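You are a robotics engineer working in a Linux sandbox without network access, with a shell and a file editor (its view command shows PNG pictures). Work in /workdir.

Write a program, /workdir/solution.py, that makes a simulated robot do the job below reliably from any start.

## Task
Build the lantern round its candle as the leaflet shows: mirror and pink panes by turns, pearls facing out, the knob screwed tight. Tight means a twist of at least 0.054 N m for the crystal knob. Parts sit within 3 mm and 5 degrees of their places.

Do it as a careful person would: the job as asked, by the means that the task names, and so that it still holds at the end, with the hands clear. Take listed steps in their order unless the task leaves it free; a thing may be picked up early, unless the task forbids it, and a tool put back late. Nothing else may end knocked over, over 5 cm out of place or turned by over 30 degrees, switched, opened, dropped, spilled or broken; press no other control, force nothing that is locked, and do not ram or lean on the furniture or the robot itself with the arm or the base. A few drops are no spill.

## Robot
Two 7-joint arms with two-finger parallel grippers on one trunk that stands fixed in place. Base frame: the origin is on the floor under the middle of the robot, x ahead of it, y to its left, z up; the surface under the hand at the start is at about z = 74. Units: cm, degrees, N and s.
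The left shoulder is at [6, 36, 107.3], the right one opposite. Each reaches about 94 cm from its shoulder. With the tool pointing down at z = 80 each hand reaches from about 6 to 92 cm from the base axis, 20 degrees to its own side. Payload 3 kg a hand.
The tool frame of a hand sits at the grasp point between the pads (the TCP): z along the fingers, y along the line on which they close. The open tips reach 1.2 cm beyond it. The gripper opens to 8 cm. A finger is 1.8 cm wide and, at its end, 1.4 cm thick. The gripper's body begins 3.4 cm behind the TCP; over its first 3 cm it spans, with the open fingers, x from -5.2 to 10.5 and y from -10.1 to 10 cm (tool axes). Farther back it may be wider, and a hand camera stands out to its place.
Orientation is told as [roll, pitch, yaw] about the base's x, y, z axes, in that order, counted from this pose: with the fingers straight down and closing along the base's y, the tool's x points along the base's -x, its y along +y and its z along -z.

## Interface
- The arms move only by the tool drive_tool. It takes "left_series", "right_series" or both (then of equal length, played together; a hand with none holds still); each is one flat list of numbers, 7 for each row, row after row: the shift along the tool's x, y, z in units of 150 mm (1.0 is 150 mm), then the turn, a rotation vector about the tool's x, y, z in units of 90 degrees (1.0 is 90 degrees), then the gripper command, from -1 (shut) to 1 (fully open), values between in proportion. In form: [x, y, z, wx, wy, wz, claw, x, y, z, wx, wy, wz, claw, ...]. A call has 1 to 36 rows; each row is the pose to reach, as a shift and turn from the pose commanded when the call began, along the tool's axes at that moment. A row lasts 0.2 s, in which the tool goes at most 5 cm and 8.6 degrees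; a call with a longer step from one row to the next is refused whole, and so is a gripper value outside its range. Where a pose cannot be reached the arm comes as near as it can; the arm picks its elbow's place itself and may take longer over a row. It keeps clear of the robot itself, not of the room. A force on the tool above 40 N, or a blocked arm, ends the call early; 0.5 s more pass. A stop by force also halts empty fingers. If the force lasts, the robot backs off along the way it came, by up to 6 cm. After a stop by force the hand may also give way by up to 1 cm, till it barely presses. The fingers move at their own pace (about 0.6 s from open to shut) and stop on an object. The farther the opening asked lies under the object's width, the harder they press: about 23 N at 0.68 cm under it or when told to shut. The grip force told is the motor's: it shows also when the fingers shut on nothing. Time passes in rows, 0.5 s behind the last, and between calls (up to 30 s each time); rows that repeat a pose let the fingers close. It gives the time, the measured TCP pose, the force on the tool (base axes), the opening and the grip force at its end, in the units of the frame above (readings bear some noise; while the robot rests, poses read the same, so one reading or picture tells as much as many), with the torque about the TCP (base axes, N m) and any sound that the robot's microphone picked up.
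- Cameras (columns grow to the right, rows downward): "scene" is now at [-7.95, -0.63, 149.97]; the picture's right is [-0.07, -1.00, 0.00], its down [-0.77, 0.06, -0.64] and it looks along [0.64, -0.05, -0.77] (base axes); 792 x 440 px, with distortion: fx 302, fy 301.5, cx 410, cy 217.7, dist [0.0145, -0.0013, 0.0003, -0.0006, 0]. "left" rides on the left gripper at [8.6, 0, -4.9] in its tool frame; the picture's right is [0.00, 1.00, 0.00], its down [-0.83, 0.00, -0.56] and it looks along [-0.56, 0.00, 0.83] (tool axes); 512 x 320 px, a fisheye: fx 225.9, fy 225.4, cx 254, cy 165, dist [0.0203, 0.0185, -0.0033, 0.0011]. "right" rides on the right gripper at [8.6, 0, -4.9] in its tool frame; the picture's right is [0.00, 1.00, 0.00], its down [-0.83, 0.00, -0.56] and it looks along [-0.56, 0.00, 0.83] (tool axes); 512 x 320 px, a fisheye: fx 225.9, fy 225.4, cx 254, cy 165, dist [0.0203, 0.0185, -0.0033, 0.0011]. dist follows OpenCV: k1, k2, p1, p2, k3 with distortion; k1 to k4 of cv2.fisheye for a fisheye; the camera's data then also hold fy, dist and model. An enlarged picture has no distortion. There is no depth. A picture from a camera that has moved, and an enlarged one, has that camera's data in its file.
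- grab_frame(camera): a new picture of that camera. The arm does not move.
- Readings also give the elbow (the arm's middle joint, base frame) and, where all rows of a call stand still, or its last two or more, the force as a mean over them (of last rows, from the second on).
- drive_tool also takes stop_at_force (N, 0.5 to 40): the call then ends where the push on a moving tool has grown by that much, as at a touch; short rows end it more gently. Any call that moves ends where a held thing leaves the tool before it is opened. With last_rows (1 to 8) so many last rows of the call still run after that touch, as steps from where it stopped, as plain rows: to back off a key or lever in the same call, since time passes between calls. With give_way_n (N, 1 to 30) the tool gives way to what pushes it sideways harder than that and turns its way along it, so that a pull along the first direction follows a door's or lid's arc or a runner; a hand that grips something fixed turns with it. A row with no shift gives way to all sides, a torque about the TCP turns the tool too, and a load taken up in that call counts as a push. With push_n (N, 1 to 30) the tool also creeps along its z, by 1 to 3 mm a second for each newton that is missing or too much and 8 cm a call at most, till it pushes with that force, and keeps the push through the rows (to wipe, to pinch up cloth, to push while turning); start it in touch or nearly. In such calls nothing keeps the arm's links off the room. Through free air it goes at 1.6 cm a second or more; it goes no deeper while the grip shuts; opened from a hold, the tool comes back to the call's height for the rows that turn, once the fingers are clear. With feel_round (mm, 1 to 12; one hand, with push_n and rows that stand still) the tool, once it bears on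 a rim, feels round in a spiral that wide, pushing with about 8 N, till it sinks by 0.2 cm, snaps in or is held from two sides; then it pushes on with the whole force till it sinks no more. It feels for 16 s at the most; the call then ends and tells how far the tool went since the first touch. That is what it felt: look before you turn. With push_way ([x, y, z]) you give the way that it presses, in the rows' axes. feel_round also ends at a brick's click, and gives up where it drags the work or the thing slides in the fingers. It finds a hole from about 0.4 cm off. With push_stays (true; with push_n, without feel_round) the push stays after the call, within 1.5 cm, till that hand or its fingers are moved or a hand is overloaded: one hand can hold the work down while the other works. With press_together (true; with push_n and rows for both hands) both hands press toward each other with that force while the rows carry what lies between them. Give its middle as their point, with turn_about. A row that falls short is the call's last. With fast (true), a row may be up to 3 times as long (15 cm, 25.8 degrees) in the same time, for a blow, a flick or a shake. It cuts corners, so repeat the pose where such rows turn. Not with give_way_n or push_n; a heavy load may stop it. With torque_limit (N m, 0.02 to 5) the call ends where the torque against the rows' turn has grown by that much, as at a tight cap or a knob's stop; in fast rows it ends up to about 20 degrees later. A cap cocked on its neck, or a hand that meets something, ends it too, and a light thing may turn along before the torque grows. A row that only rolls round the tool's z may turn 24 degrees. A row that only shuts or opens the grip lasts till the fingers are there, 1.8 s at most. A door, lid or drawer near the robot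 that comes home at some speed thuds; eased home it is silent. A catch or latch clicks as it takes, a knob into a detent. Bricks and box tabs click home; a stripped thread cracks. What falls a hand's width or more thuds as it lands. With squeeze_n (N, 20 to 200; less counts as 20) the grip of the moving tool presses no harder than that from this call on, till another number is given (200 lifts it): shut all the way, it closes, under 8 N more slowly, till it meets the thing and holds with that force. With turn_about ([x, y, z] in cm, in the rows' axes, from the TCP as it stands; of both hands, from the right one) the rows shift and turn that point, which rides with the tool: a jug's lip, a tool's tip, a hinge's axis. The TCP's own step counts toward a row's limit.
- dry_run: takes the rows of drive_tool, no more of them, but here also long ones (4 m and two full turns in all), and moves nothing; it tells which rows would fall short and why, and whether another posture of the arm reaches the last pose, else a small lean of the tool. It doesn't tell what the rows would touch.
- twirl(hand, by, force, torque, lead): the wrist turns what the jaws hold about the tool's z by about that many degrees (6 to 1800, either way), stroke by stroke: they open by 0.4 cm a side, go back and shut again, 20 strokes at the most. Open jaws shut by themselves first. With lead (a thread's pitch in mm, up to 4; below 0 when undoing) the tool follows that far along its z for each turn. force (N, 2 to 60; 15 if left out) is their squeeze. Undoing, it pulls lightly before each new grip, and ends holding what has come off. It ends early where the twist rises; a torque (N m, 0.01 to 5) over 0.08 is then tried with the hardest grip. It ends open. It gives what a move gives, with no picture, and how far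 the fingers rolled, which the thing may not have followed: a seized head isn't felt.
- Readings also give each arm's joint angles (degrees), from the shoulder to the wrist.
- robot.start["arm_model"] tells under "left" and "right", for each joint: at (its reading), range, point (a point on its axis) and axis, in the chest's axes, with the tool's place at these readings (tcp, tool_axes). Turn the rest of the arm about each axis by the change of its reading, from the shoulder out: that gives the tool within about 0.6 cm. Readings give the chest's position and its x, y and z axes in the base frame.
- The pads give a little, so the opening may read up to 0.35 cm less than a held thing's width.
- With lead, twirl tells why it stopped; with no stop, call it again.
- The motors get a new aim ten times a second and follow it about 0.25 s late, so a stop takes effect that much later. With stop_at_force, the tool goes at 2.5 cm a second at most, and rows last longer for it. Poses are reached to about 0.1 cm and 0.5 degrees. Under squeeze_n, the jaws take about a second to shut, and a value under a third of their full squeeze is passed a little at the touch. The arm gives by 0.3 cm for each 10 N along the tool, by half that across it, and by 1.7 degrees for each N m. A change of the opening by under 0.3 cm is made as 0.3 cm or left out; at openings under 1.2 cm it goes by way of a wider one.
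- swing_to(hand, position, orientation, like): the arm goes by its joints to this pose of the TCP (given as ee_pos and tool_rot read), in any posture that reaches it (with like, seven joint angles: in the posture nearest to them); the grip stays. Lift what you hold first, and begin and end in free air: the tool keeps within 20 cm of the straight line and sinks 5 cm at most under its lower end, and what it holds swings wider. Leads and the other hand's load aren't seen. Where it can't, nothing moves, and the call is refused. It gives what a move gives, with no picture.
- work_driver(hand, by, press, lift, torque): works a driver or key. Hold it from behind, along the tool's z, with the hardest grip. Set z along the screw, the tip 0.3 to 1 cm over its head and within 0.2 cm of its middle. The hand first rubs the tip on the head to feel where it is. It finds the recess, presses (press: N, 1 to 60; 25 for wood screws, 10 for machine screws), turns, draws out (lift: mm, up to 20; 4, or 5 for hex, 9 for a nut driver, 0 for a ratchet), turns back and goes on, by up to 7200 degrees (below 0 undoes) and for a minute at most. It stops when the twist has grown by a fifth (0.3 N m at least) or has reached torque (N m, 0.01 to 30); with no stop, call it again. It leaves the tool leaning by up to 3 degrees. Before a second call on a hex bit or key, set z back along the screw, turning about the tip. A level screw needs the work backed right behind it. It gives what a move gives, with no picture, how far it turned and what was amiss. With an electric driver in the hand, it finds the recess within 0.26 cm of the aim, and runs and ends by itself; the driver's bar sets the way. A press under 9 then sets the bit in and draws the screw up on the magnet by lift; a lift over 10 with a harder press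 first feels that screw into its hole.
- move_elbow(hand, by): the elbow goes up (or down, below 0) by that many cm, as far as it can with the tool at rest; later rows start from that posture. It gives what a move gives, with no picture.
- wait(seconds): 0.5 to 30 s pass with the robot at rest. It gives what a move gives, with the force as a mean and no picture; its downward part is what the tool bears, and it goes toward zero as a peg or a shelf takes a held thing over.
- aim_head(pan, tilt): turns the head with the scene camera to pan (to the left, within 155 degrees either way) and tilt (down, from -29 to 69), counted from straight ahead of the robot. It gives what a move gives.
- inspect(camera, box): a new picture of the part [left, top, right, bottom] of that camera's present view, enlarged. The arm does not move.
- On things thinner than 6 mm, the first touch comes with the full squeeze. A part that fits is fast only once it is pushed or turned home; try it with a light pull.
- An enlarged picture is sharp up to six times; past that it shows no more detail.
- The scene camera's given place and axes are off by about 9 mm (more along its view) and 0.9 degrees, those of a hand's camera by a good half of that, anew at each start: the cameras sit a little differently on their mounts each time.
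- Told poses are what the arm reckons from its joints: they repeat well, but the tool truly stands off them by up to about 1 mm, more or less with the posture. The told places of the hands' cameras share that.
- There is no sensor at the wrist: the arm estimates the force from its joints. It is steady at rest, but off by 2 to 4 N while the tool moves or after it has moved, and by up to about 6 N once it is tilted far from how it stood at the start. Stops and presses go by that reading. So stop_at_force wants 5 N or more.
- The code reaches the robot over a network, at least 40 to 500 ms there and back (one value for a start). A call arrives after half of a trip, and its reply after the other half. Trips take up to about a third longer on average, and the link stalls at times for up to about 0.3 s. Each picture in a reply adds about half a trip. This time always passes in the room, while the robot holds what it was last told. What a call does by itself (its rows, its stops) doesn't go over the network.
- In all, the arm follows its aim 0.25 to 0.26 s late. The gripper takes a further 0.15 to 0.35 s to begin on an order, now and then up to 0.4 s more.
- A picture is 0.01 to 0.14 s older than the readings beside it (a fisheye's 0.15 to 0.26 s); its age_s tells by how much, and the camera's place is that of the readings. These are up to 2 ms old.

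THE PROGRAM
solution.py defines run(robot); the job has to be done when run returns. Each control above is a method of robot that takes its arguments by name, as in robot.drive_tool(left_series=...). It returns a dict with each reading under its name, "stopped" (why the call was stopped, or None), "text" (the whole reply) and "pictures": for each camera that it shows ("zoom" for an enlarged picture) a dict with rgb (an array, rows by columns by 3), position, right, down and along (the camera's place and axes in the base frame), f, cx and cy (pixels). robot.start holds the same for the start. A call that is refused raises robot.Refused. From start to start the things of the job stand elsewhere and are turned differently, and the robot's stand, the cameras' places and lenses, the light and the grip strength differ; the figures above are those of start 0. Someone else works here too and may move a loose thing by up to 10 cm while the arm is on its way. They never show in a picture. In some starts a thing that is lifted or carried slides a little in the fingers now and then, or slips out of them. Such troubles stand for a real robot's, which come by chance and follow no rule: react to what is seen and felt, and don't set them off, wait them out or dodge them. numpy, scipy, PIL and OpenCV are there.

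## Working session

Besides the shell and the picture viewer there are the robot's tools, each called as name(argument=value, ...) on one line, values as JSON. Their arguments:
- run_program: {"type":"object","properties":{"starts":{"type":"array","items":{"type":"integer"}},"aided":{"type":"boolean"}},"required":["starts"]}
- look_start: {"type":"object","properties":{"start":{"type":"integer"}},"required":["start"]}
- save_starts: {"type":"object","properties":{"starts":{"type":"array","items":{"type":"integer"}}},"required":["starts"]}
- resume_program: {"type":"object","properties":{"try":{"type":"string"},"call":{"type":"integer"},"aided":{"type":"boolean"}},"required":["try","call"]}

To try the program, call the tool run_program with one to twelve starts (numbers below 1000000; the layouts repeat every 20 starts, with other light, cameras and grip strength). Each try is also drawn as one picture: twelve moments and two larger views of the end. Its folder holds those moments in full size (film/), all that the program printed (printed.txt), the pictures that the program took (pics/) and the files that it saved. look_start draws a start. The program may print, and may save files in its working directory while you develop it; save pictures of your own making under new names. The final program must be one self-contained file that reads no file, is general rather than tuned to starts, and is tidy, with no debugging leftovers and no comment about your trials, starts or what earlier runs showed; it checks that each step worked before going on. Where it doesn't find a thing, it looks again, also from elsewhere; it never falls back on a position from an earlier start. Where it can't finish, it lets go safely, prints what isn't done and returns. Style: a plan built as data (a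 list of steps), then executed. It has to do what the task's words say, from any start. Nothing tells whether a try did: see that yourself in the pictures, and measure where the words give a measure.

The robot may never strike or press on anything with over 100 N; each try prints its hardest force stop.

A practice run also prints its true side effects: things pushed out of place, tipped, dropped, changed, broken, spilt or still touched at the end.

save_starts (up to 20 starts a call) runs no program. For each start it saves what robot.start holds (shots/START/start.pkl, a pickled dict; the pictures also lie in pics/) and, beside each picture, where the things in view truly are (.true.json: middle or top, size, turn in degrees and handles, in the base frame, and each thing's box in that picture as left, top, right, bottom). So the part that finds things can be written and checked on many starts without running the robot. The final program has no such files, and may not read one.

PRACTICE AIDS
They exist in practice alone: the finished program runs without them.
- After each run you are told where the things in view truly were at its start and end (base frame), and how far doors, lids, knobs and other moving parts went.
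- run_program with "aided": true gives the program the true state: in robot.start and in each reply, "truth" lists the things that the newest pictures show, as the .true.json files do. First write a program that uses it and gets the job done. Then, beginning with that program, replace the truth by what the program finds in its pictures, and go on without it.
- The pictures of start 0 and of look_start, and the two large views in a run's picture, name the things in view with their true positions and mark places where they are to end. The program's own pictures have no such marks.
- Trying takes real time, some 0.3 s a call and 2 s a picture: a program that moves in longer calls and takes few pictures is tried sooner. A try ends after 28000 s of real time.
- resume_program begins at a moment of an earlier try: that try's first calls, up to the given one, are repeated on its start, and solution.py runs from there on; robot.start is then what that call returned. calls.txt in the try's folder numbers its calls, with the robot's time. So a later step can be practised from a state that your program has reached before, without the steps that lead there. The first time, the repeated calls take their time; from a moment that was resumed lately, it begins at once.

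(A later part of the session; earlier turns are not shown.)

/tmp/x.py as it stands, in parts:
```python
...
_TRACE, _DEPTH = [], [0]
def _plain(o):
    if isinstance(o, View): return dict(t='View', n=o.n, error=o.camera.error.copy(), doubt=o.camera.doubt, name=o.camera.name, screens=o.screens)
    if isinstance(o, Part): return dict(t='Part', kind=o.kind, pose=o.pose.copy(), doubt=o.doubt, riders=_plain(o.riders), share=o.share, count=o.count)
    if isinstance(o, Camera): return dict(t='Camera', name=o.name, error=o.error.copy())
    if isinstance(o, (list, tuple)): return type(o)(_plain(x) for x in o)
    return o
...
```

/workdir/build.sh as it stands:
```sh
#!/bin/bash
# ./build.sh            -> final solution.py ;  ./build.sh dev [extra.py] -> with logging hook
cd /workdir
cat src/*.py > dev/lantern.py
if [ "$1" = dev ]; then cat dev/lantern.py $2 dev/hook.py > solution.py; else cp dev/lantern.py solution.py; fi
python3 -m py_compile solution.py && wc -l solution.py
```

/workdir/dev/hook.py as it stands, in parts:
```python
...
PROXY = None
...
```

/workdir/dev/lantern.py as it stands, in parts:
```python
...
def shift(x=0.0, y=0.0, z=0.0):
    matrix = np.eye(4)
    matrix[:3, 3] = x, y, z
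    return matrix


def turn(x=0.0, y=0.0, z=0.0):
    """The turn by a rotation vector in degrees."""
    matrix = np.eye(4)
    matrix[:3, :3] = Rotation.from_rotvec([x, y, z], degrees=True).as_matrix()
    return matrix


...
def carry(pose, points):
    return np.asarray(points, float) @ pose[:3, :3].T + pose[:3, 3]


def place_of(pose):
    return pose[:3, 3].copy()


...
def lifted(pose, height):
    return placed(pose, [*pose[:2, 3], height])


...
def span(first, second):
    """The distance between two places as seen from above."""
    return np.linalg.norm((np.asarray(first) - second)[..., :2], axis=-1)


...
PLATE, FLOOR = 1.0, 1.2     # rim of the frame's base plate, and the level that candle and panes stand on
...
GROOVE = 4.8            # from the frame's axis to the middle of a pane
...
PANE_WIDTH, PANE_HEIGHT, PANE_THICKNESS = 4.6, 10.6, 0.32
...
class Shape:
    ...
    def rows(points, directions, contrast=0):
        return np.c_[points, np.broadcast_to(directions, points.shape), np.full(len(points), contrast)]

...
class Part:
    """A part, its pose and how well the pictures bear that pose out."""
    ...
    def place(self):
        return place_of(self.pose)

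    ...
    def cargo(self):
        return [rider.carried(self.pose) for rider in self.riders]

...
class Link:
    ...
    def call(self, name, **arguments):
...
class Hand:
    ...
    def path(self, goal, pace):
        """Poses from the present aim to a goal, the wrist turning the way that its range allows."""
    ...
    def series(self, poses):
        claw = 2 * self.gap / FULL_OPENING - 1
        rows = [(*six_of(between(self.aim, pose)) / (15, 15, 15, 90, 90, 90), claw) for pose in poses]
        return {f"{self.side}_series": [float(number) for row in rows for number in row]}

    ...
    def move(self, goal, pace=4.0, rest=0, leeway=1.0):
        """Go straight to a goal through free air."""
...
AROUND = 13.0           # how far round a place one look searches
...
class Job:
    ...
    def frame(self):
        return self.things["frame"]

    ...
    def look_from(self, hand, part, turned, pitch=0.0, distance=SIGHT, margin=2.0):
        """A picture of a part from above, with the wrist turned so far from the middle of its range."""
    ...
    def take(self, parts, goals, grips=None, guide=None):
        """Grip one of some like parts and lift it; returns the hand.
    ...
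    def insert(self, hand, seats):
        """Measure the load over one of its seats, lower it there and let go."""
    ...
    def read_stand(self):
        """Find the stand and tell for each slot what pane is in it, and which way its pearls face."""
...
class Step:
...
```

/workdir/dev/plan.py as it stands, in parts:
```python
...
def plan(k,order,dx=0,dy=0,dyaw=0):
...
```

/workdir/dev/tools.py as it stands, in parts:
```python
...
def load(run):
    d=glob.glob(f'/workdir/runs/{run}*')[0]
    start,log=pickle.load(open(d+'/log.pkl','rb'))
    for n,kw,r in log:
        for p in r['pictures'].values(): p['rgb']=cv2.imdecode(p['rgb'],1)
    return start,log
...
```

```bash
cd /workdir && python3 - <<'E'
import sys; sys.path.insert(0,'dev')
from plan import *
for k in range(20):
    w,o=plan(k,A); print(k,f'{w:.1f}',' | '.join(o))
E
```

```text
0 -6.6 l0 -28.3/-6.6 s132/2 | l0 -34.0/-10.8 s49/68 | l0 -39.6/-15.2 s50/58 | l0 -28.1/-6.6 s40/126 | l0 -33.9/-10.7 s39/120 | l0 -38.9/-12.6 s33/8
1 -7.4 l0 -23.5/-8.9 s143/20 | l0 -29.2/-10.6 s36/87 | l0 -34.9/-17.2 s34/38 | l0 -21.8/-7.4 s29/144 | l0 -27.4/-13.7 s27/101 | l0 -32.8/-15.5 s25/26
2 -12.3 l0 -29.4/-12.9 s155/9 | l0 -34.8/-16.1 s22/76 | l0 -39.9/-21.5 s19/50 | l0 -26.3/-12.3 s17/133 | l0 -31.3/-17.4 s13/113 | l0 -36.1/-20.8 s9/15
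3 -12.1 l0 -22.7/-13.5 s149/19 | l0 -28.3/-15.3 s30/86 | l0 -33.8/-21.8 s28/39 | l0 -20.3/-12.1 s24/143 | l0 -25.7/-18.3 s21/102 | l0 -30.9/-20.2 s18/26
4 -19.7 l0 -31.9/-19.7 s162/2 | l0 -36.9/-24.3 s14/66 | l0 -41.6/-28.2 s9/63 | l0 -27.9/-20.0 s10/123 | l0 -32.5/-23.6 s6/125 | l0 -36.8/-28.6 s1/3
5 -9.3 l0 -25.3/-10.4 s168/15 | l0 -30.0/-12.7 s8/82 | l0 -34.5/-18.8 s3/43 | l0 -20.7/-9.3 s5/139 | l0 -25.0/-15.1 s1/106 | l0 -29.0/-17.6 s4/21
6 -7.0 l0 -21.9/-7.0 s130/8 | l0 -27.7/-12.5 s51/58 | l0 -33.4/-15.4 s51/69 | l0 -22.0/-7.9 s42/116 | l0 -27.8/-10.6 s42/131 | l0 -33.2/-14.2 s37/3
7 -17.8 l0 -35.2/-18.7 s124/16 | l0 -40.8/-20.9 s58/84 | l0 -46.1/-27.1 s60/42 | l0 -35.9/-17.8 s139/42 | l0 -41.6/-23.4 s46/106 | l0 -46.9/-22.6 s40/25
8 -6.6 l0 -18.6/-7.3 s145/11 | l0 -24.4/-10.4 s34/77 | l0 -30.0/-15.9 s32/49 | l0 -16.8/-6.6 s28/135 | l0 -22.3/-11.9 s26/111 | l0 -27.8/-15.2 s24/16
9 -12.4 l0 -22.3/-12.4 s148/15 | l0 -27.9/-18.7 s31/50 | l0 -33.5/-20.4 s29/78 | l0 -20.1/-13.9 s25/109 | l0 -25.5/-15.5 s23/139 | l0 -30.8/-22.2 s20/14
10 -13.0 l0 -22.4/-14.1 s144/15 | l0 -28.2/-16.4 s35/83 | l0 -33.8/-22.6 s33/43 | l0 -20.7/-13.0 s28/140 | l0 -26.2/-18.8 s26/106 | l0 -31.7/-21.3 s24/22
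11 -2.6 l0 -22.8/-5.1 s18/148 | l0 -27.9/-4.8 s15/99 | l0 -32.8/-12.6 s12/24 | l0 -18.9/-2.6 s12/156 | l0 -23.7/-10.1 s8/88 | l0 -28.2/-9.8 s4/40
12 -3.7 l0 -26.7/-5.7 s22/154 | l0 -31.9/-6.5 s19/93 | l0 -36.9/-13.7 s15/31 | l0 -23.1/-3.7 s14/149 | l0 -28.0/-10.7 s11/95 | l0 -32.7/-11.5 s7/33
13 -3.8 l0 -18.6/-5.0 s145/17 | l0 -24.3/-7.2 s34/83 | l0 -30.0/-13.4 s33/42 | l0 -16.8/-3.8 s28/140 | l0 -22.3/-9.7 s26/105 | l0 -27.8/-12.1 s24/22
14 -0.4 l0 -14.2/-3.9 s146/29 | l14 -21.1/-3.1 s35/95 | l0 -26.3/-8.4 s35/27 | l14 -11.1/-0.4 s29/152 room 0.6 | l0 -18.8/-5.7 s29/90 | l0 -24.4/-5.9 s27/36
15 -16.2 l0 -26.8/-17.4 s122/25 | l0 -32.3/-18.1 s60/94 | l0 -37.8/-25.3 s62/31 | l0 -28.2/-16.2 s134/33 | l0 -33.7/-22.3 s50/95 | l0 -39.6/-19.8 s46/34
16 -0.5 l0 -15.6/-0.5 s142/5 | l0 -21.8/-3.3 s40/62 | l0 -27.6/-6.9 s40/64 | r0 -4.2/-2.4 s2/154 | l0 -14.1/-5.5 s31/125 | l0 -26.3/-7.5 s31/0
17 -11.6 l0 -23.1/-13.5 s133/26 | l0 -28.9/-14.2 s47/94 | l0 -34.6/-21.5 s47/31 | l0 -22.7/-11.6 s142/30 | l0 -28.5/-18.5 s38/95 | l0 -34.2/-19.2 s37/34
18 -7.0 l0 -21.2/-8.9 s137/24 | l0 -27.0/-9.9 s43/91 | l0 -32.7/-17.0 s42/33 | l0 -20.3/-7.0 s35/148 | l0 -26.1/-13.8 s34/97 | l0 -31.7/-14.9 s32/31
19 -9.2 l0 -20.4/-10.6 s148/19 | l0 -26.0/-12.4 s31/87 | l0 -31.6/-18.9 s29/39 | l0 -18.2/-9.2 s25/143 | l0 -23.6/-15.4 s23/102 | l0 -29.0/-17.3 s20/26
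```

```bash
cd /workdir && cat > dev/x_drop.py <<'E'


# ================= experiment: let panes fall on their usual way and record where they come to rest
def _drop(job, kind, side):
    rng = np.random.default_rng(int(abs(job.frame.place[0]) * 1000) + side)
    if 'stand' not in job.things: job.read_stand()
    seat = turn(z=30 + 60 * side) @ shift(GROOVE, 0, FLOOR + PANE_HEIGHT / 2) @ turn(z=90)
    before = [o for o in PROXY.truth if o['name'] == kind]
    upright = lambda p: any(o['tilt'] < 5 and np.linalg.norm(o['centre'] - p.place) < 1 for o in before)
    hand = job.take([p for p in job.things['stand'].cargo() if p.kind == kind and upright(p)], [job.frame.pose @ seat], guide=job.things['stand'])
    goal = lifted(job.frame.pose @ seat @ np.linalg.inv(hand.load.pose), job.cruise)
    if rng.random() < 0.55:
        hand.move(lifted(hand.aim, job.cruise), leeway=5); poses = hand.path(goal, 4.0); k = rng.integers(len(poses)); phase = 'cross'
    else:
        poses = hand.path(lifted(hand.aim, job.cruise), 4.0); k = rng.integers(len(poses)); phase = 'rise'
    poses = (poses + poses[-1:] * 3)[:min(k + 4, 20)]; k = min(k, 16)
    kw = hand.series(poses); rows = np.array(kw[hand.side + '_series']).reshape(-1, 7); rows[k:, 6] = -0.72
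    hand.link.call('drive_tool', **{hand.side + '_series': [float(x) for x in rows.ravel()]})
    hand.gap = 1.1; hand.load = None; hand.aim = hand.tool; at = place_of(hand.tool)
    hand.move(lifted(hand.aim, job.cruise + 2), leeway=5, rest=4)
    now = [o for o in PROXY.truth if o['name'] == kind]
    o = max(now, key=lambda o: min(np.linalg.norm(np.array(o['centre']) - b['centre']) for b in before))
    S = job.things['stand']
    print('DROP', phase, k, len(poses), 'from', at, kind, o['centre'], 'yaw', o['yaw'], 'tilt', o['tilt'], 'in stand', carry(np.linalg.inv(S.pose), o['centre']), 'frame dist %.1f' % span(o['centre'], job.frame.place), o)
    guess = Part(kind, shift(*o['centre']) @ turn(x=90))
    views = [job.look_from(hand, guess, t, margin=m) for t, m in ((70, AROUND), (70, 6), (-20, 6))]
    _TRACE.append(('drop', PROXY.n, _plain((views, list(job.things.values()), job.level, at)), o))
PLAN = PLAN[:3] + [PLAN[4], PLAN[7], Step('drop', _drop, ('mirror pane', 3), 1), Step('drop', _drop, ('pink pane', 2), 1), Step('drop', _drop, ('mirror pane', 5), 1), Step('drop', _drop, ('pink pane', 4), 1)]
E
cat dev/trace.py dev/x_drop.py > /tmp/x.py; ./build.sh dev /tmp/x.py
```

```text
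1506 solution.py
```

run_program(starts=[61,62,63,64,65,66,67,68,69,70], aided=true)

```text
start 61: the program ran to its end; ended at 333 s after 217 calls; force stops 0; side effects: none; picture: runs/016_start61/film.png
truly, at the start (base frame, cm): lantern frame middle [61.2, -2.4, 79.0], turned 3.0 degrees; pillar candle middle [50.3, -23.0, 79.3], turned -91.0 degrees; mirror pane middle [60.1, 21.5, 79.9], turned -95.0 degrees; pink pane middle [59.4, 13.5, 79.9], turned -95.0 degrees; mirror pane middle [54.1, 22.0, 79.9], turned -95.0 degrees; pink pane middle [53.4, 14.0, 79.9], turned -95.0 degrees; mirror pane middle [48.1, 22.5, 79.9], turned -95.0 degrees; pink pane middle [47.4, 14.5, 79.9], turned -95.0 degrees; lantern roof middle [61.2, -20.5, 78.8], turned -96.0 degrees; crystal knob middle [48.8, -32.4, 76.2], turned -64.0 degrees; roof stand middle [57.8, -27.1, 74.9], turned -91.0 degrees; pane stand middle [53.9, 18.0, 75.3], turned -95.0 degrees
truly, at the end (base frame, cm): lantern frame middle [61.2, -2.4, 79.0], turned 3.0 degrees; pillar candle middle [50.3, -23.0, 79.3], turned -91.0 degrees; mirror pane middle [65.4, 0.3, 80.5], turned 124.0 degrees; pink pane middle [65.7, -4.7, 80.5], turned 63.0 degrees; mirror pane middle [48.6, 20.5, 76.9], turned -76.0 degrees; pink pane middle [59.7, 4.0, 79.3], turned -178.0 degrees; mirror pane middle [45.1, 32.5, 74.3], turned -177.0 degrees; pink pane middle [47.2, 14.6, 79.9], turned -95.0 degrees; lantern roof middle [61.2, -20.5, 78.8], turned -96.0 degrees; crystal knob middle [48.8, -32.4, 76.2], turned -64.0 degrees; pane stand middle [54.0, 18.0, 75.3], turned -95.0 degrees; roof stand middle [57.8, -27.1, 74.9], turned -91.0 degrees

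start 62: the program ran to its end; ended at 350 s after 214 calls; force stops 0; side effects: none; picture: runs/016_start62/film.png
truly, at the start (base frame, cm): lantern frame middle [48.9, -9.6, 79.0], turned 160.0 degrees; pillar candle middle [43.1, -39.5, 79.3], turned -74.0 degrees; mirror pane middle [51.8, 15.6, 79.9], turned -92.0 degrees; pink pane middle [51.5, 7.6, 79.9], turned -92.0 degrees; mirror pane middle [45.8, 15.8, 79.9], turned -92.0 degrees; pink pane middle [45.5, 7.8, 79.9], turned -92.0 degrees; mirror pane middle [39.8, 16.1, 79.9], turned -92.0 degrees; pink pane middle [39.6, 8.1, 79.9], turned -92.0 degrees; lantern roof middle [56.9, -36.0, 78.8], turned 2.0 degrees; crystal knob middle [46.8, -44.5, 76.2], turned -163.0 degrees; lantern leaflet middle [84.7, 12.5, 87.3], turned -100.0 degrees; roof stand middle [51.4, -41.3, 74.9], turned -74.0 degrees; pane stand middle [45.9, 11.8, 75.3], turned -92.0 degrees
truly, at the end (base frame, cm): lantern frame middle [48.9, -9.7, 79.0], turned 160.0 degrees; pillar candle middle [43.1, -39.5, 79.3], turned -74.0 degrees; mirror pane middle [53.8, -8.8, 80.5], turned 101.0 degrees; pink pane middle [52.1, -13.4, 80.5], turned 40.0 degrees; mirror pane middle [58.1, -0.8, 74.3], turned -60.0 degrees; pink pane middle [45.9, 7.8, 79.9], turned -92.0 degrees; mirror pane middle [39.9, 16.1, 79.9], turned -92.0 degrees; pink pane middle [30.3, 7.9, 74.3], turned -94.0 degrees; lantern roof middle [56.9, -36.0, 78.8], turned 2.0 degrees; crystal knob middle [46.8, -44.5, 76.2], turned -163.0 degrees; pane stand middle [46.0, 11.8, 75.3], turned -92.0 degrees; roof stand middle [51.4, -41.3, 74.9], turned -74.0 degrees

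start 63: the program ran to its end; ended at 304 s after 205 calls; force stops 0; side effects: none; picture: runs/016_start63/film.png
truly, at the start (base frame, cm): lantern frame middle [59.0, 2.7, 79.0], turned -115.0 degrees; pillar candle middle [52.8, -19.4, 79.3], turned -7.0 degrees; mirror pane middle [62.9, 32.5, 79.9], turned -78.0 degrees; pink pane middle [64.5, 24.7, 79.9], turned -78.0 degrees; mirror pane middle [57.0, 31.3, 79.9], turned -78.0 degrees; pink pane middle [58.7, 23.5, 79.9], turned -78.0 degrees; mirror pane middle [51.1, 30.0, 79.9], turned -78.0 degrees; pink pane middle [52.8, 22.2, 79.9], turned -78.0 degrees; lantern roof middle [65.3, -18.7, 78.8], turned -29.0 degrees; crystal knob middle [48.7, -28.1, 76.2], turned -45.0 degrees; pane stand middle [58.0, 27.4, 75.3], turned -78.0 degrees; roof stand middle [57.8, -22.6, 74.9], turned -92.0 degrees
truly, at the end (base frame, cm): lantern frame middle [59.0, 2.7, 79.0], turned -115.0 degrees; pillar candle middle [52.8, -19.4, 79.3], turned -7.0 degrees; mirror pane middle [63.1, 5.6, 80.5], turned 126.0 degrees; pink pane middle [63.5, 0.6, 80.5], turned 65.0 degrees; mirror pane middle [51.2, 8.8, 74.3], turned -26.0 degrees; pink pane middle [55.6, 23.1, 80.9], turned -83.0 degrees; mirror pane middle [55.6, 17.0, 78.1], turned 12.0 degrees; pink pane middle [52.6, 22.5, 80.0], turned -78.0 degrees; lantern roof middle [65.3, -18.7, 78.8], turned -29.0 degrees; crystal knob middle [48.7, -28.1, 76.2], turned -45.0 degrees; pane stand middle [58.0, 27.4, 75.3], turned -78.0 degrees; roof stand middle [57.8, -22.6, 74.9], turned -92.0 degrees; lantern leaflet middle [90.5, 33.5, 87.3], turned -82.0 degrees

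start 64: the program ran to its end; ended at 279 s after 190 calls; force stops 0; side effects: none; picture: runs/016_start64/film.png
truly, at the start (base frame, cm): lantern frame middle [48.7, 1.1, 79.0], turned 96.0 degrees; pillar candle middle [44.3, -23.8, 79.3], turned 17.0 degrees; mirror pane middle [52.9, 26.9, 79.9], turned -72.0 degrees; pink pane middle [55.3, 19.2, 79.9], turned -72.0 degrees; mirror pane middle [47.2, 25.1, 79.9], turned -72.0 degrees; pink pane middle [49.6, 17.4, 79.9], turned -72.0 degrees; mirror pane middle [41.5, 23.2, 79.9], turned -72.0 degrees; pink pane middle [43.9, 15.6, 79.9], turned -72.0 degrees; lantern roof middle [58.3, -17.4, 78.5], turned 35.0 degrees; crystal knob middle [41.6, -33.7, 76.2], turned -33.0 degrees; lantern leaflet middle [78.6, 30.7, 87.3], turned -88.0 degrees; pane stand middle [48.6, 21.3, 75.3], turned -72.0 degrees; roof stand middle [49.5, -27.0, 74.9], turned -90.0 degrees
truly, at the end (base frame, cm): lantern frame middle [48.7, 1.0, 79.0], turned 96.0 degrees; pillar candle middle [44.3, -23.8, 79.3], turned 17.0 degrees; mirror pane middle [53.6, 1.5, 80.5], turned 95.0 degrees; pink pane middle [51.6, -3.0, 80.5], turned 36.0 degrees; mirror pane middle [44.2, 24.1, 80.6], turned -72.0 degrees; pink pane middle [43.9, 9.1, 74.3], turned 108.0 degrees; mirror pane middle [41.1, 23.2, 79.9], turned -72.0 degrees; pink pane middle [43.8, 15.7, 79.9], turned -72.0 degrees; lantern roof middle [58.3, -17.4, 78.5], turned 35.0 degrees; crystal knob middle [41.6, -33.7, 76.2], turned -33.0 degrees; roof stand middle [49.5, -27.0, 74.9], turned -90.0 degrees; pane stand middle [48.4, 21.4, 75.3], turned -72.0 degrees

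start 65: the program ran to its end; ended at 341 s after 211 calls; force stops 0; side effects: none; picture: runs/016_start65/film.png
truly, at the start (base frame, cm): lantern frame middle [58.9, -2.7, 79.0], turned 177.0 degrees; pillar candle middle [52.6, -21.2, 79.3], turned -117.0 degrees; mirror pane middle [60.3, 28.4, 79.9], turned -63.0 degrees; pink pane middle [63.9, 21.3, 79.9], turned -63.0 degrees; mirror pane middle [54.9, 25.7, 79.9], turned -63.0 degrees; pink pane middle [58.6, 18.6, 79.9], turned -63.0 degrees; mirror pane middle [49.6, 23.0, 79.9], turned -63.0 degrees; pink pane middle [53.2, 15.8, 79.9], turned -63.0 degrees; lantern roof middle [68.0, -23.9, 78.7], turned 3.0 degrees; crystal knob middle [50.6, -31.9, 76.8], turned -98.0 degrees; roof stand middle [58.7, -28.0, 74.9], turned -98.0 degrees; pane stand middle [56.9, 22.2, 75.3], turned -63.0 degrees
truly, at the end (base frame, cm): lantern frame middle [58.9, -2.7, 79.0], turned 177.0 degrees; pillar candle middle [52.6, -21.2, 79.3], turned -117.0 degrees; mirror pane middle [63.3, -0.4, 80.5], turned 117.0 degrees; pink pane middle [63.0, -5.4, 80.5], turned 57.0 degrees; mirror pane middle [60.6, 11.9, 74.3], turned -59.0 degrees; pink pane middle [56.5, 22.5, 78.9], turned 176.0 degrees; mirror pane middle [62.8, 9.7, 74.5], turned 166.0 degrees; pink pane middle [9.0, -18.6, 4.9], turned 131.0 degrees; lantern roof middle [68.0, -23.9, 78.7], turned 3.0 degrees; crystal knob middle [50.6, -31.9, 76.8], turned -98.0 degrees; roof stand middle [58.7, -28.0, 74.9], turned -98.0 degrees

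start 66: the program ran to its end; ended at 306 s after 212 calls; force stops 0; side effects: none; picture: runs/016_start66/film.png
truly, at the start (base frame, cm): lantern frame middle [67.7, 7.7, 79.0], turned -136.0 degrees; pillar candle middle [52.7, -12.1, 79.3], turned -92.0 degrees; mirror pane middle [63.2, 38.3, 79.9], turned -91.0 degrees; pink pane middle [63.0, 30.3, 79.9], turned -91.0 degrees; mirror pane middle [57.2, 38.4, 79.9], turned -91.0 degrees; pink pane middle [57.0, 30.4, 79.9], turned -91.0 degrees; mirror pane middle [51.2, 38.5, 79.9], turned -91.0 degrees; pink pane middle [51.0, 30.5, 79.9], turned -91.0 degrees; lantern roof middle [67.1, -13.3, 78.8], turned 141.0 degrees; crystal knob middle [52.3, -18.5, 76.2], turned -19.0 degrees; pane stand middle [57.3, 34.4, 75.3], turned -91.0 degrees; roof stand middle [60.1, -16.4, 74.9], turned -92.0 degrees; lantern leaflet middle [91.9, 38.1, 87.3], turned -91.0 degrees
truly, at the end (base frame, cm): lantern frame middle [67.7, 7.7, 79.0], turned -135.0 degrees; pillar candle middle [52.7, -12.1, 79.3], turned -92.0 degrees; mirror pane middle [72.6, 8.9, 80.5], turned 104.0 degrees; pink pane middle [71.2, 4.1, 80.5], turned 45.0 degrees; mirror pane middle [62.1, 38.0, 76.9], turned -94.0 degrees; pink pane middle [53.1, 30.9, 80.8], turned -93.0 degrees; mirror pane middle [50.4, 38.7, 79.9], turned -93.0 degrees; pink pane middle [49.8, 30.7, 79.9], turned -93.0 degrees; lantern roof middle [67.1, -13.3, 78.8], turned 141.0 degrees; crystal knob middle [52.3, -18.5, 76.2], turned -19.0 degrees; pane stand middle [56.4, 34.4, 75.3], turned -93.0 degrees

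start 67: the program ran to its end; ended at 296 s after 209 calls; force stops 0; side effects: none; picture: runs/016_start67/film.png
truly, at the start (base frame, cm): lantern frame middle [51.3, 1.3, 79.0], turned 117.0 degrees; pillar candle middle [36.5, -18.3, 79.3], turned -89.0 degrees; mirror pane middle [48.5, 28.4, 79.9], turned -109.0 degrees; pink pane middle [45.8, 20.9, 79.9], turned -109.0 degrees; mirror pane middle [42.8, 30.4, 79.9], turned -109.0 degrees; pink pane middle [40.2, 22.9, 79.9], turned -109.0 degrees; mirror pane middle [37.1, 32.4, 79.9], turned -109.0 degrees; pink pane middle [34.5, 24.8, 79.9], turned -109.0 degrees; lantern roof middle [53.1, -17.0, 78.7], turned -15.0 degrees; crystal knob middle [40.9, -24.0, 76.2], turned 173.0 degrees; pane stand middle [41.7, 26.6, 75.3], turned -109.0 degrees; lantern leaflet middle [78.7, 20.9, 87.3], turned -88.0 degrees; roof stand middle [44.0, -22.1, 74.9], turned -89.0 degrees
truly, at the end (base frame, cm): lantern frame middle [51.3, 1.3, 79.0], turned 117.0 degrees; pillar candle middle [36.5, -18.3, 79.3], turned -89.0 degrees; mirror pane middle [55.8, 3.5, 80.5], turned 117.0 degrees; pink pane middle [55.5, -1.4, 80.5], turned 56.0 degrees; mirror pane middle [41.6, 28.1, 76.9], turned -124.0 degrees; pink pane middle [36.7, 24.5, 80.7], turned -110.0 degrees; mirror pane middle [35.8, 16.8, 74.3], turned -106.0 degrees; pink pane middle [33.6, 25.2, 79.9], turned -111.0 degrees; lantern roof middle [53.1, -17.0, 78.7], turned -15.0 degrees; crystal knob middle [40.9, -24.0, 76.2], turned 173.0 degrees; pane stand middle [41.0, 26.8, 75.3], turned -111.0 degrees; roof stand middle [44.0, -22.1, 74.9], turned -89.0 degrees

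start 68: the program ran to its end; ended at 370 s after 231 calls; force stops 0; side effects: none; picture: runs/016_start68/film.png
truly, at the start (base frame, cm): lantern frame middle [58.3, -8.0, 79.0], turned 108.0 degrees; pillar candle middle [50.8, -28.7, 79.3], turned -86.0 degrees; mirror pane middle [63.5, 15.4, 79.9], turned -98.0 degrees; pink pane middle [62.3, 7.4, 79.9], turned -98.0 degrees; mirror pane middle [57.5, 16.2, 79.9], turned -98.0 degrees; pink pane middle [56.4, 8.3, 79.9], turned -98.0 degrees; mirror pane middle [51.6, 17.0, 79.9], turned -98.0 degrees; pink pane middle [50.5, 9.1, 79.9], turned -98.0 degrees; lantern roof middle [65.1, -38.3, 78.8], turned -37.0 degrees; crystal knob middle [52.3, -39.8, 76.2], turned 170.0 degrees; pane stand middle [57.1, 12.2, 75.3], turned -98.0 degrees; roof stand middle [58.6, -32.2, 74.9], turned -86.0 degrees; lantern leaflet middle [89.8, 12.5, 87.3], turned -78.0 degrees
truly, at the end (base frame, cm): lantern frame middle [58.3, -8.0, 79.0], turned 108.0 degrees; pillar candle middle [50.8, -28.7, 79.3], turned -86.0 degrees; mirror pane middle [63.0, -6.5, 80.5], turned 108.0 degrees; pink pane middle [62.9, 12.1, 78.9], turned 153.0 degrees; mirror pane middle [57.5, 16.2, 79.9], turned -98.0 degrees; pink pane middle [56.3, 8.3, 79.9], turned -98.0 degrees; mirror pane middle [51.5, 17.0, 79.9], turned -98.0 degrees; pink pane middle [50.4, 9.1, 79.9], turned -98.0 degrees; lantern roof middle [65.1, -38.3, 78.8], turned -37.0 degrees; crystal knob middle [52.3, -39.8, 76.2], turned 170.0 degrees; roof stand middle [58.6, -32.2, 74.9], turned -86.0 degrees

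start 69: the program ran to its end; ended at 303 s after 214 calls; force stops 1, the hardest at 40 N; side effects: ml pane5 on the floor; picture: runs/016_start69/film.png
truly, at the start (base frame, cm): lantern frame middle [58.0, 1.8, 79.0], turned -33.0 degrees; pillar candle middle [51.4, -26.8, 79.3], turned 152.0 degrees; mirror pane middle [62.9, 28.8, 79.9], turned -83.0 degrees; pink pane middle [63.8, 20.8, 79.9], turned -83.0 degrees; mirror pane middle [56.9, 28.1, 79.9], turned -83.0 degrees; pink pane middle [57.9, 20.1, 79.9], turned -83.0 degrees; mirror pane middle [51.0, 27.4, 79.9], turned -83.0 degrees; pink pane middle [51.9, 19.4, 79.9], turned -83.0 degrees; lantern roof middle [65.8, -27.4, 78.8], turned -27.0 degrees; crystal knob middle [52.9, -33.4, 76.8], turned -81.0 degrees; roof stand middle [59.5, -27.3, 74.9], turned -81.0 degrees; pane stand middle [57.6, 24.1, 75.3], turned -83.0 degrees
truly, at the end (base frame, cm): lantern frame middle [58.0, 1.8, 79.0], turned -33.0 degrees; pillar candle middle [51.4, -26.8, 79.3], turned 152.0 degrees; mirror pane middle [60.8, 5.9, 80.5], turned 147.0 degrees; pink pane middle [63.0, 1.5, 80.5], turned 87.0 degrees; mirror pane middle [56.6, 28.0, 79.9], turned -83.0 degrees; pink pane middle [59.7, 14.0, 75.8], turned 150.0 degrees; mirror pane middle [45.9, 26.5, 75.8], turned -83.0 degrees; pink pane middle [42.6, 23.2, 0.3], turned 145.0 degrees; lantern roof middle [65.8, -27.4, 78.8], turned -27.0 degrees; crystal knob middle [52.9, -33.4, 76.8], turned -81.0 degrees; roof stand middle [59.5, -27.3, 74.9], turned -81.0 degrees; pane stand middle [57.5, 24.1, 75.3], turned -83.0 degrees

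start 70: the program ran to its end; ended at 341 s after 218 calls; force stops 0; side effects: none; picture: runs/016_start70/film.png
truly, at the start (base frame, cm): lantern frame middle [55.0, -1.5, 79.0], turned 56.0 degrees; pillar candle middle [46.0, -23.1, 79.3], turned -93.0 degrees; mirror pane middle [62.0, 25.2, 79.9], turned -90.0 degrees; pink pane middle [62.0, 17.2, 79.9], turned -90.0 degrees; mirror pane middle [56.0, 25.2, 79.9], turned -90.0 degrees; pink pane middle [56.0, 17.2, 79.9], turned -90.0 degrees; mirror pane middle [50.0, 25.2, 79.9], turned -90.0 degrees; pink pane middle [50.0, 17.2, 79.9], turned -90.0 degrees; lantern roof middle [58.3, -27.9, 78.8], turned -93.0 degrees; crystal knob middle [47.5, -34.9, 76.2], turned 155.0 degrees; pane stand middle [56.2, 21.2, 75.3], turned -90.0 degrees; roof stand middle [53.3, -27.6, 74.9], turned -93.0 degrees; lantern leaflet middle [85.8, 24.9, 87.3], turned -85.0 degrees
truly, at the end (base frame, cm): lantern frame middle [55.0, -1.5, 79.0], turned 56.0 degrees; pillar candle middle [46.0, -23.1, 79.3], turned -93.0 degrees; mirror pane middle [59.5, 0.6, 80.5], turned 116.0 degrees; pink pane middle [59.1, -4.3, 80.5], turned 55.0 degrees; mirror pane middle [56.0, 19.8, 76.9], turned -81.0 degrees; pink pane middle [56.3, 10.6, 74.3], turned -93.0 degrees; mirror pane middle [49.9, 25.2, 79.9], turned -90.0 degrees; pink pane middle [42.2, 17.4, 75.3], turned -91.0 degrees; lantern roof middle [58.3, -27.9, 78.8], turned -93.0 degrees; crystal knob middle [47.5, -34.9, 76.2], turned 155.0 degrees; pane stand middle [56.0, 21.2, 75.3], turned -90.0 degrees; roof stand middle [53.3, -27.6, 74.9], turned -93.0 degrees
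```

```bash
cd /workdir; for d in runs/016*; do echo $d; grep -h "^DROP\|^  [a-z]\|Not done\|Trace\|Error" $d/out.txt | sed 's/{.*//' | cut -c1-200; done; grep -h "^DROP" runs/016_start61/out.txt | head -1 | sed 's/.*{/{/'; python3 dev/summary.py 016 | grep -v DROP | tail -12 | cut -c1-170
```

```text
runs/016_start61
DROP rise 2 6 from [54.46 23.7  98.09] mirror pane [50.8, 20.9, 81.0] yaw -84.0 tilt 39 in stand [2.62 3.37 6.98] frame dist 25.5 
DROP cross 7 11 from [59.31  2.25 98.05] pink pane [59.7, 4.0, 79.3] yaw -178.0 tilt 11 in stand [-13.45  -6.93   5.28] frame dist 6.6 
DROP rise 1 5 from [48.42 24.15 98.04] mirror pane [45.1, 32.5, 74.3] yaw -177.0 tilt 90 in stand [13.71 10.09  0.28] frame dist 38.4 
DROP rise 2 6 from [47.76 16.25 98.05] pink pane [47.2, 14.6, 79.9] yaw -95.0 tilt 3 in stand [-3.98  6.42  5.88] frame dist 22.0 
runs/016_start62
DROP cross 2 6 from [47.1  -4.96 98.12] mirror pane [58.1, -0.8, 74.3] yaw -60.0 tilt 90 in stand [-12.15 -12.6    0.25] frame dist 12.7 
DROP rise 0 4 from [45.82  6.12 98.11] pink pane [45.8, 7.8, 79.9] yaw -92.0 tilt 3 in stand [-4.02  0.03  5.85] frame dist 17.7 
DROP rise 1 5 from [40.24 17.78 98.07] mirror pane [39.9, 16.1, 79.9] yaw -92.0 tilt 0 in stand [4.07 6.23 5.85] frame dist 27.3 
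DROP rise 0 4 from [39.9   9.79 98.15] pink pane [30.3, 7.8, 74.3] yaw -95.0 tilt 105 in stand [-4.56 15.55  0.25] frame dist 25.5 
runs/016_start63
DROP cross 3 7 from [55.45  6.19 98.1 ] mirror pane [52.5, 10.8, 74.3] yaw -20.0 tilt 90 in stand [-15.07   9.04   0.29] frame dist 10.5 
DROP cross 0 4 from [58.6  17.32 98.07] pink pane [55.9, 22.2, 80.8] yaw -78.0 tilt 37 in stand [-4.64  3.22  6.79] frame dist 19.8 
DROP cross 3 7 from [55.47 10.15 98.09] mirror pane [55.6, 17.0, 78.1] yaw 12.0 tilt 42 in stand [-9.7   4.72  4.09] frame dist 14.7 
Traceback (most recent call last):
IndexError: list index out of range
runs/016_start64
DROP rise 2 6 from [46.91 26.72 98.06] mirror pane [44.3, 24.1, 80.6] yaw -73.0 tilt 36 in stand [4.01 3.3  6.62] frame dist 23.5 
DROP cross 6 10 from [49.61 10.18 98.1 ] pink pane [44.0, 9.0, 74.8] yaw 108.0 tilt 90 in stand [-10.32   8.15   0.82] frame dist 9.3 
  drop: the fingers met something over the mirror pane
Not done: drop; drop
runs/016_start65
DROP cross 2 6 from [55.27  7.83 98.1 ] mirror pane [60.6, 11.9, 74.3] yaw -60.0 tilt 90 in stand [-10.83   1.37   0.25] frame dist 14.7 
DROP rise 0 4 from [59.49 17.15 98.11] pink pane [56.5, 22.5, 78.9] yaw -176.0 tilt 90 in stand [0.47 0.21 4.85] frame dist 25.3 
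DROP cross 4 8 from [56.01 -4.   98.15] mirror pane [62.8, 9.7, 74.5] yaw 166.0 tilt 85 in stand [-13.81   0.38   0.45] frame dist 13.0 
DROP cross 5 9 from [53.78 -3.42 98.14] pink pane [9.0, -18.6, 4.9] yaw 131.0 tilt 90 in stand [-14.65  61.14 -69.15] frame dist 52.3 
  drop: the left hand did not get to [  6. -13.  31.]: it is out of reach
Not done: drop
runs/016_start66
DROP rise 2 6 from [57.21 40.17 98.03] mirror pane [62.7, 38.2, 76.9] yaw -92.0 tilt 90 in stand [ 3.79 -5.55  2.94] frame dist 31.0 
DROP rise 3 7 from [56.91 28.75 98.09] pink pane [53.9, 30.9, 80.8] yaw -92.0 tilt 37 in stand [-3.6   3.07  6.84] frame dist 27.0 
DROP rise 1 5 from [51.05 40.31 98.1 ] mirror pane [72.6, 8.9, 80.5] yaw 104.0 tilt 0 in stand [-25.43 -15.88   6.54] frame dist 5.1 
  drop: the fingers met something over the pink pane
Not done: drop
runs/016_start67
DROP rise 0 4 from [43.53 31.94 98.12] mirror pane [42.2, 28.0, 76.9] yaw -123.0 tilt 90 in stand [ 1.56 -0.05  2.8 ] frame dist 28.2 
DROP rise 1 5 from [39.7  21.23 98.16] pink pane [37.4, 24.2, 80.8] yaw -109.0 tilt 37 in stand [-3.61  3.22  6.7 ] frame dist 26.8 
DROP cross 4 8 from [44.49 12.56 98.11] mirror pane [35.8, 16.8, 74.3] yaw -106.0 tilt 90 in stand [-11.15   2.32   0.2 ] frame dist 22.0 
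  drop: the fingers met something over the pink pane
Not done: drop
runs/016_start68
  slide a pink pane into side 0: the pink pane does not keep still over its place
  slide a pink pane into side 0: the pink pane does not hang in the fingers as it should
  slide a pink pane into side 0: the pink pane does not hang in the fingers as it should
  slide a pink pane into side 0: the pink pane stuck 7.5 cm over its place
  slide a pink pane into side 0: the pink pane stuck 7.5 cm over its place
Not done: slide a pink pane into side 0; drop; drop; drop; drop
runs/016_start69
DROP rise 0 4 from [57.04 29.83 98.06] mirror pane [55.5, 27.8, 81.3] yaw -83.0 tilt 17 in stand [3.82 1.77 7.28] frame dist 26.0 
DROP cross 3 7 from [55.34  8.32 98.13] pink pane [59.8, 14.1, 75.8] yaw 150.0 tilt 75 in stand [-10.25  -0.91   1.78] frame dist 12.3 
DROP rise 1 5 from [51.12 29.13 98.16] mirror pane [45.8, 26.5, 75.7] yaw -84.0 tilt 109 in stand [ 3.67 11.58  1.68] frame dist 27.5 
DROP cross 6 10 from [53.96 -1.29 98.01] pink pane [42.6, 23.2, 0.3] yaw 145.0 tilt 90 in stand [  0.88  15.03 -73.72] frame dist 26.3 
  drop: the left hand did not get to [36. 22. 27.]: stopped in row 9 (left hand): the force on the tool passed its limit at 40 N (the readings are from after the stop); the commanded pose is now the m
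Not done: drop
runs/016_start70
DROP cross 0 4 from [53.89 13.19 98.23] mirror pane [52.7, 19.6, 81.0] yaw -87.0 tilt 34 in stand [-1.67  3.53  6.89] frame dist 21.2 
DROP cross 2 6 from [55.    9.46 98.17] pink pane [56.3, 10.6, 74.3] yaw -93.0 tilt 90 in stand [-10.64  -0.06   0.19] frame dist 12.1 
DROP rise 3 7 from [50.26 26.95 98.18] mirror pane [59.5, 0.6, 80.5] yaw 116.0 tilt 0 in stand [-20.6   -3.35   6.39] frame dist 4.9 
DROP rise 3 7 from [50.29 18.96 98.2 ] pink pane [42.2, 17.4, 75.3] yaw -91.0 tilt 104 in stand [-3.91 14.08  1.19] frame dist 22.8 
{'name': 'mirror pane', 'centre': [50.8, 20.9, 81.0], 'size': [4.6, 0.7, 10.6], 'yaw': -84.0, 'tilt': 39, 'foot_top_z': [76.1, 85.9]}
016/68 slide a pink pane into side 0: the pink pane stuck 7.5 cm over its place
016/68 Not done: slide a pink pane into side 0; drop; drop; drop; drop
016/69 drop: the left hand did not get to [36. 22. 27.]: stopped in row 9 (left hand): the force on the tool passed its limit at 40 N (the readings are from 
016/69 Not done: drop
home_in frame              n100 share 0.73 (016/66:51) base 0.73 xy 0.46/1.28 (016/64:18) z 0.29/1.34 (016/64:31) tilt 0.3/0.9
home_in stand              n 64 share 0.81 (016/64:77) base 0.81 xy 0.07/0.19 (016/66:161) z 0.04/0.11 (016/70:72) tilt 0.0/0.0
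identify frame             n 20 share 0.82 (016/67:14) base 0.82 xy 0.47/0.92 (016/64:14) z 0.28/1.16 (016/64:14) tilt 0.3/0.9
identify stand             n 10 share 0.79 (016/69:64) base 0.79 xy 0.08/0.15 (016/63:68) z 0.04/0.12 (016/70:62) tilt 0.0/0.0
pair mirror pane hover     n 10 share 0.84 (016/64:97) base 0.77 xy 0.07/0.12 (016/67:92) z 0.04/0.09 (016/70:91) tilt 0.2/0.5
pair mirror pane seat      n 10 share 0.80 (016/61:105) base 0.79 xy 0.05/0.13 (016/66:106) z 0.00/0.01 (016/64:108) tilt 0.0/0.0
pair pink pane hover       n 20 share 0.49 (016/68:184) base 0.83 xy 0.11/0.73 (016/68:184) z 0.05/1.77 (016/68:144) tilt 2.4/15.6
pair pink pane seat        n  9 share 0.63 (016/66:137) base 0.85 xy 0.06/0.08 (016/61:135) z 0.01/0.05 (016/67:136) tilt 0.0/0.0
```

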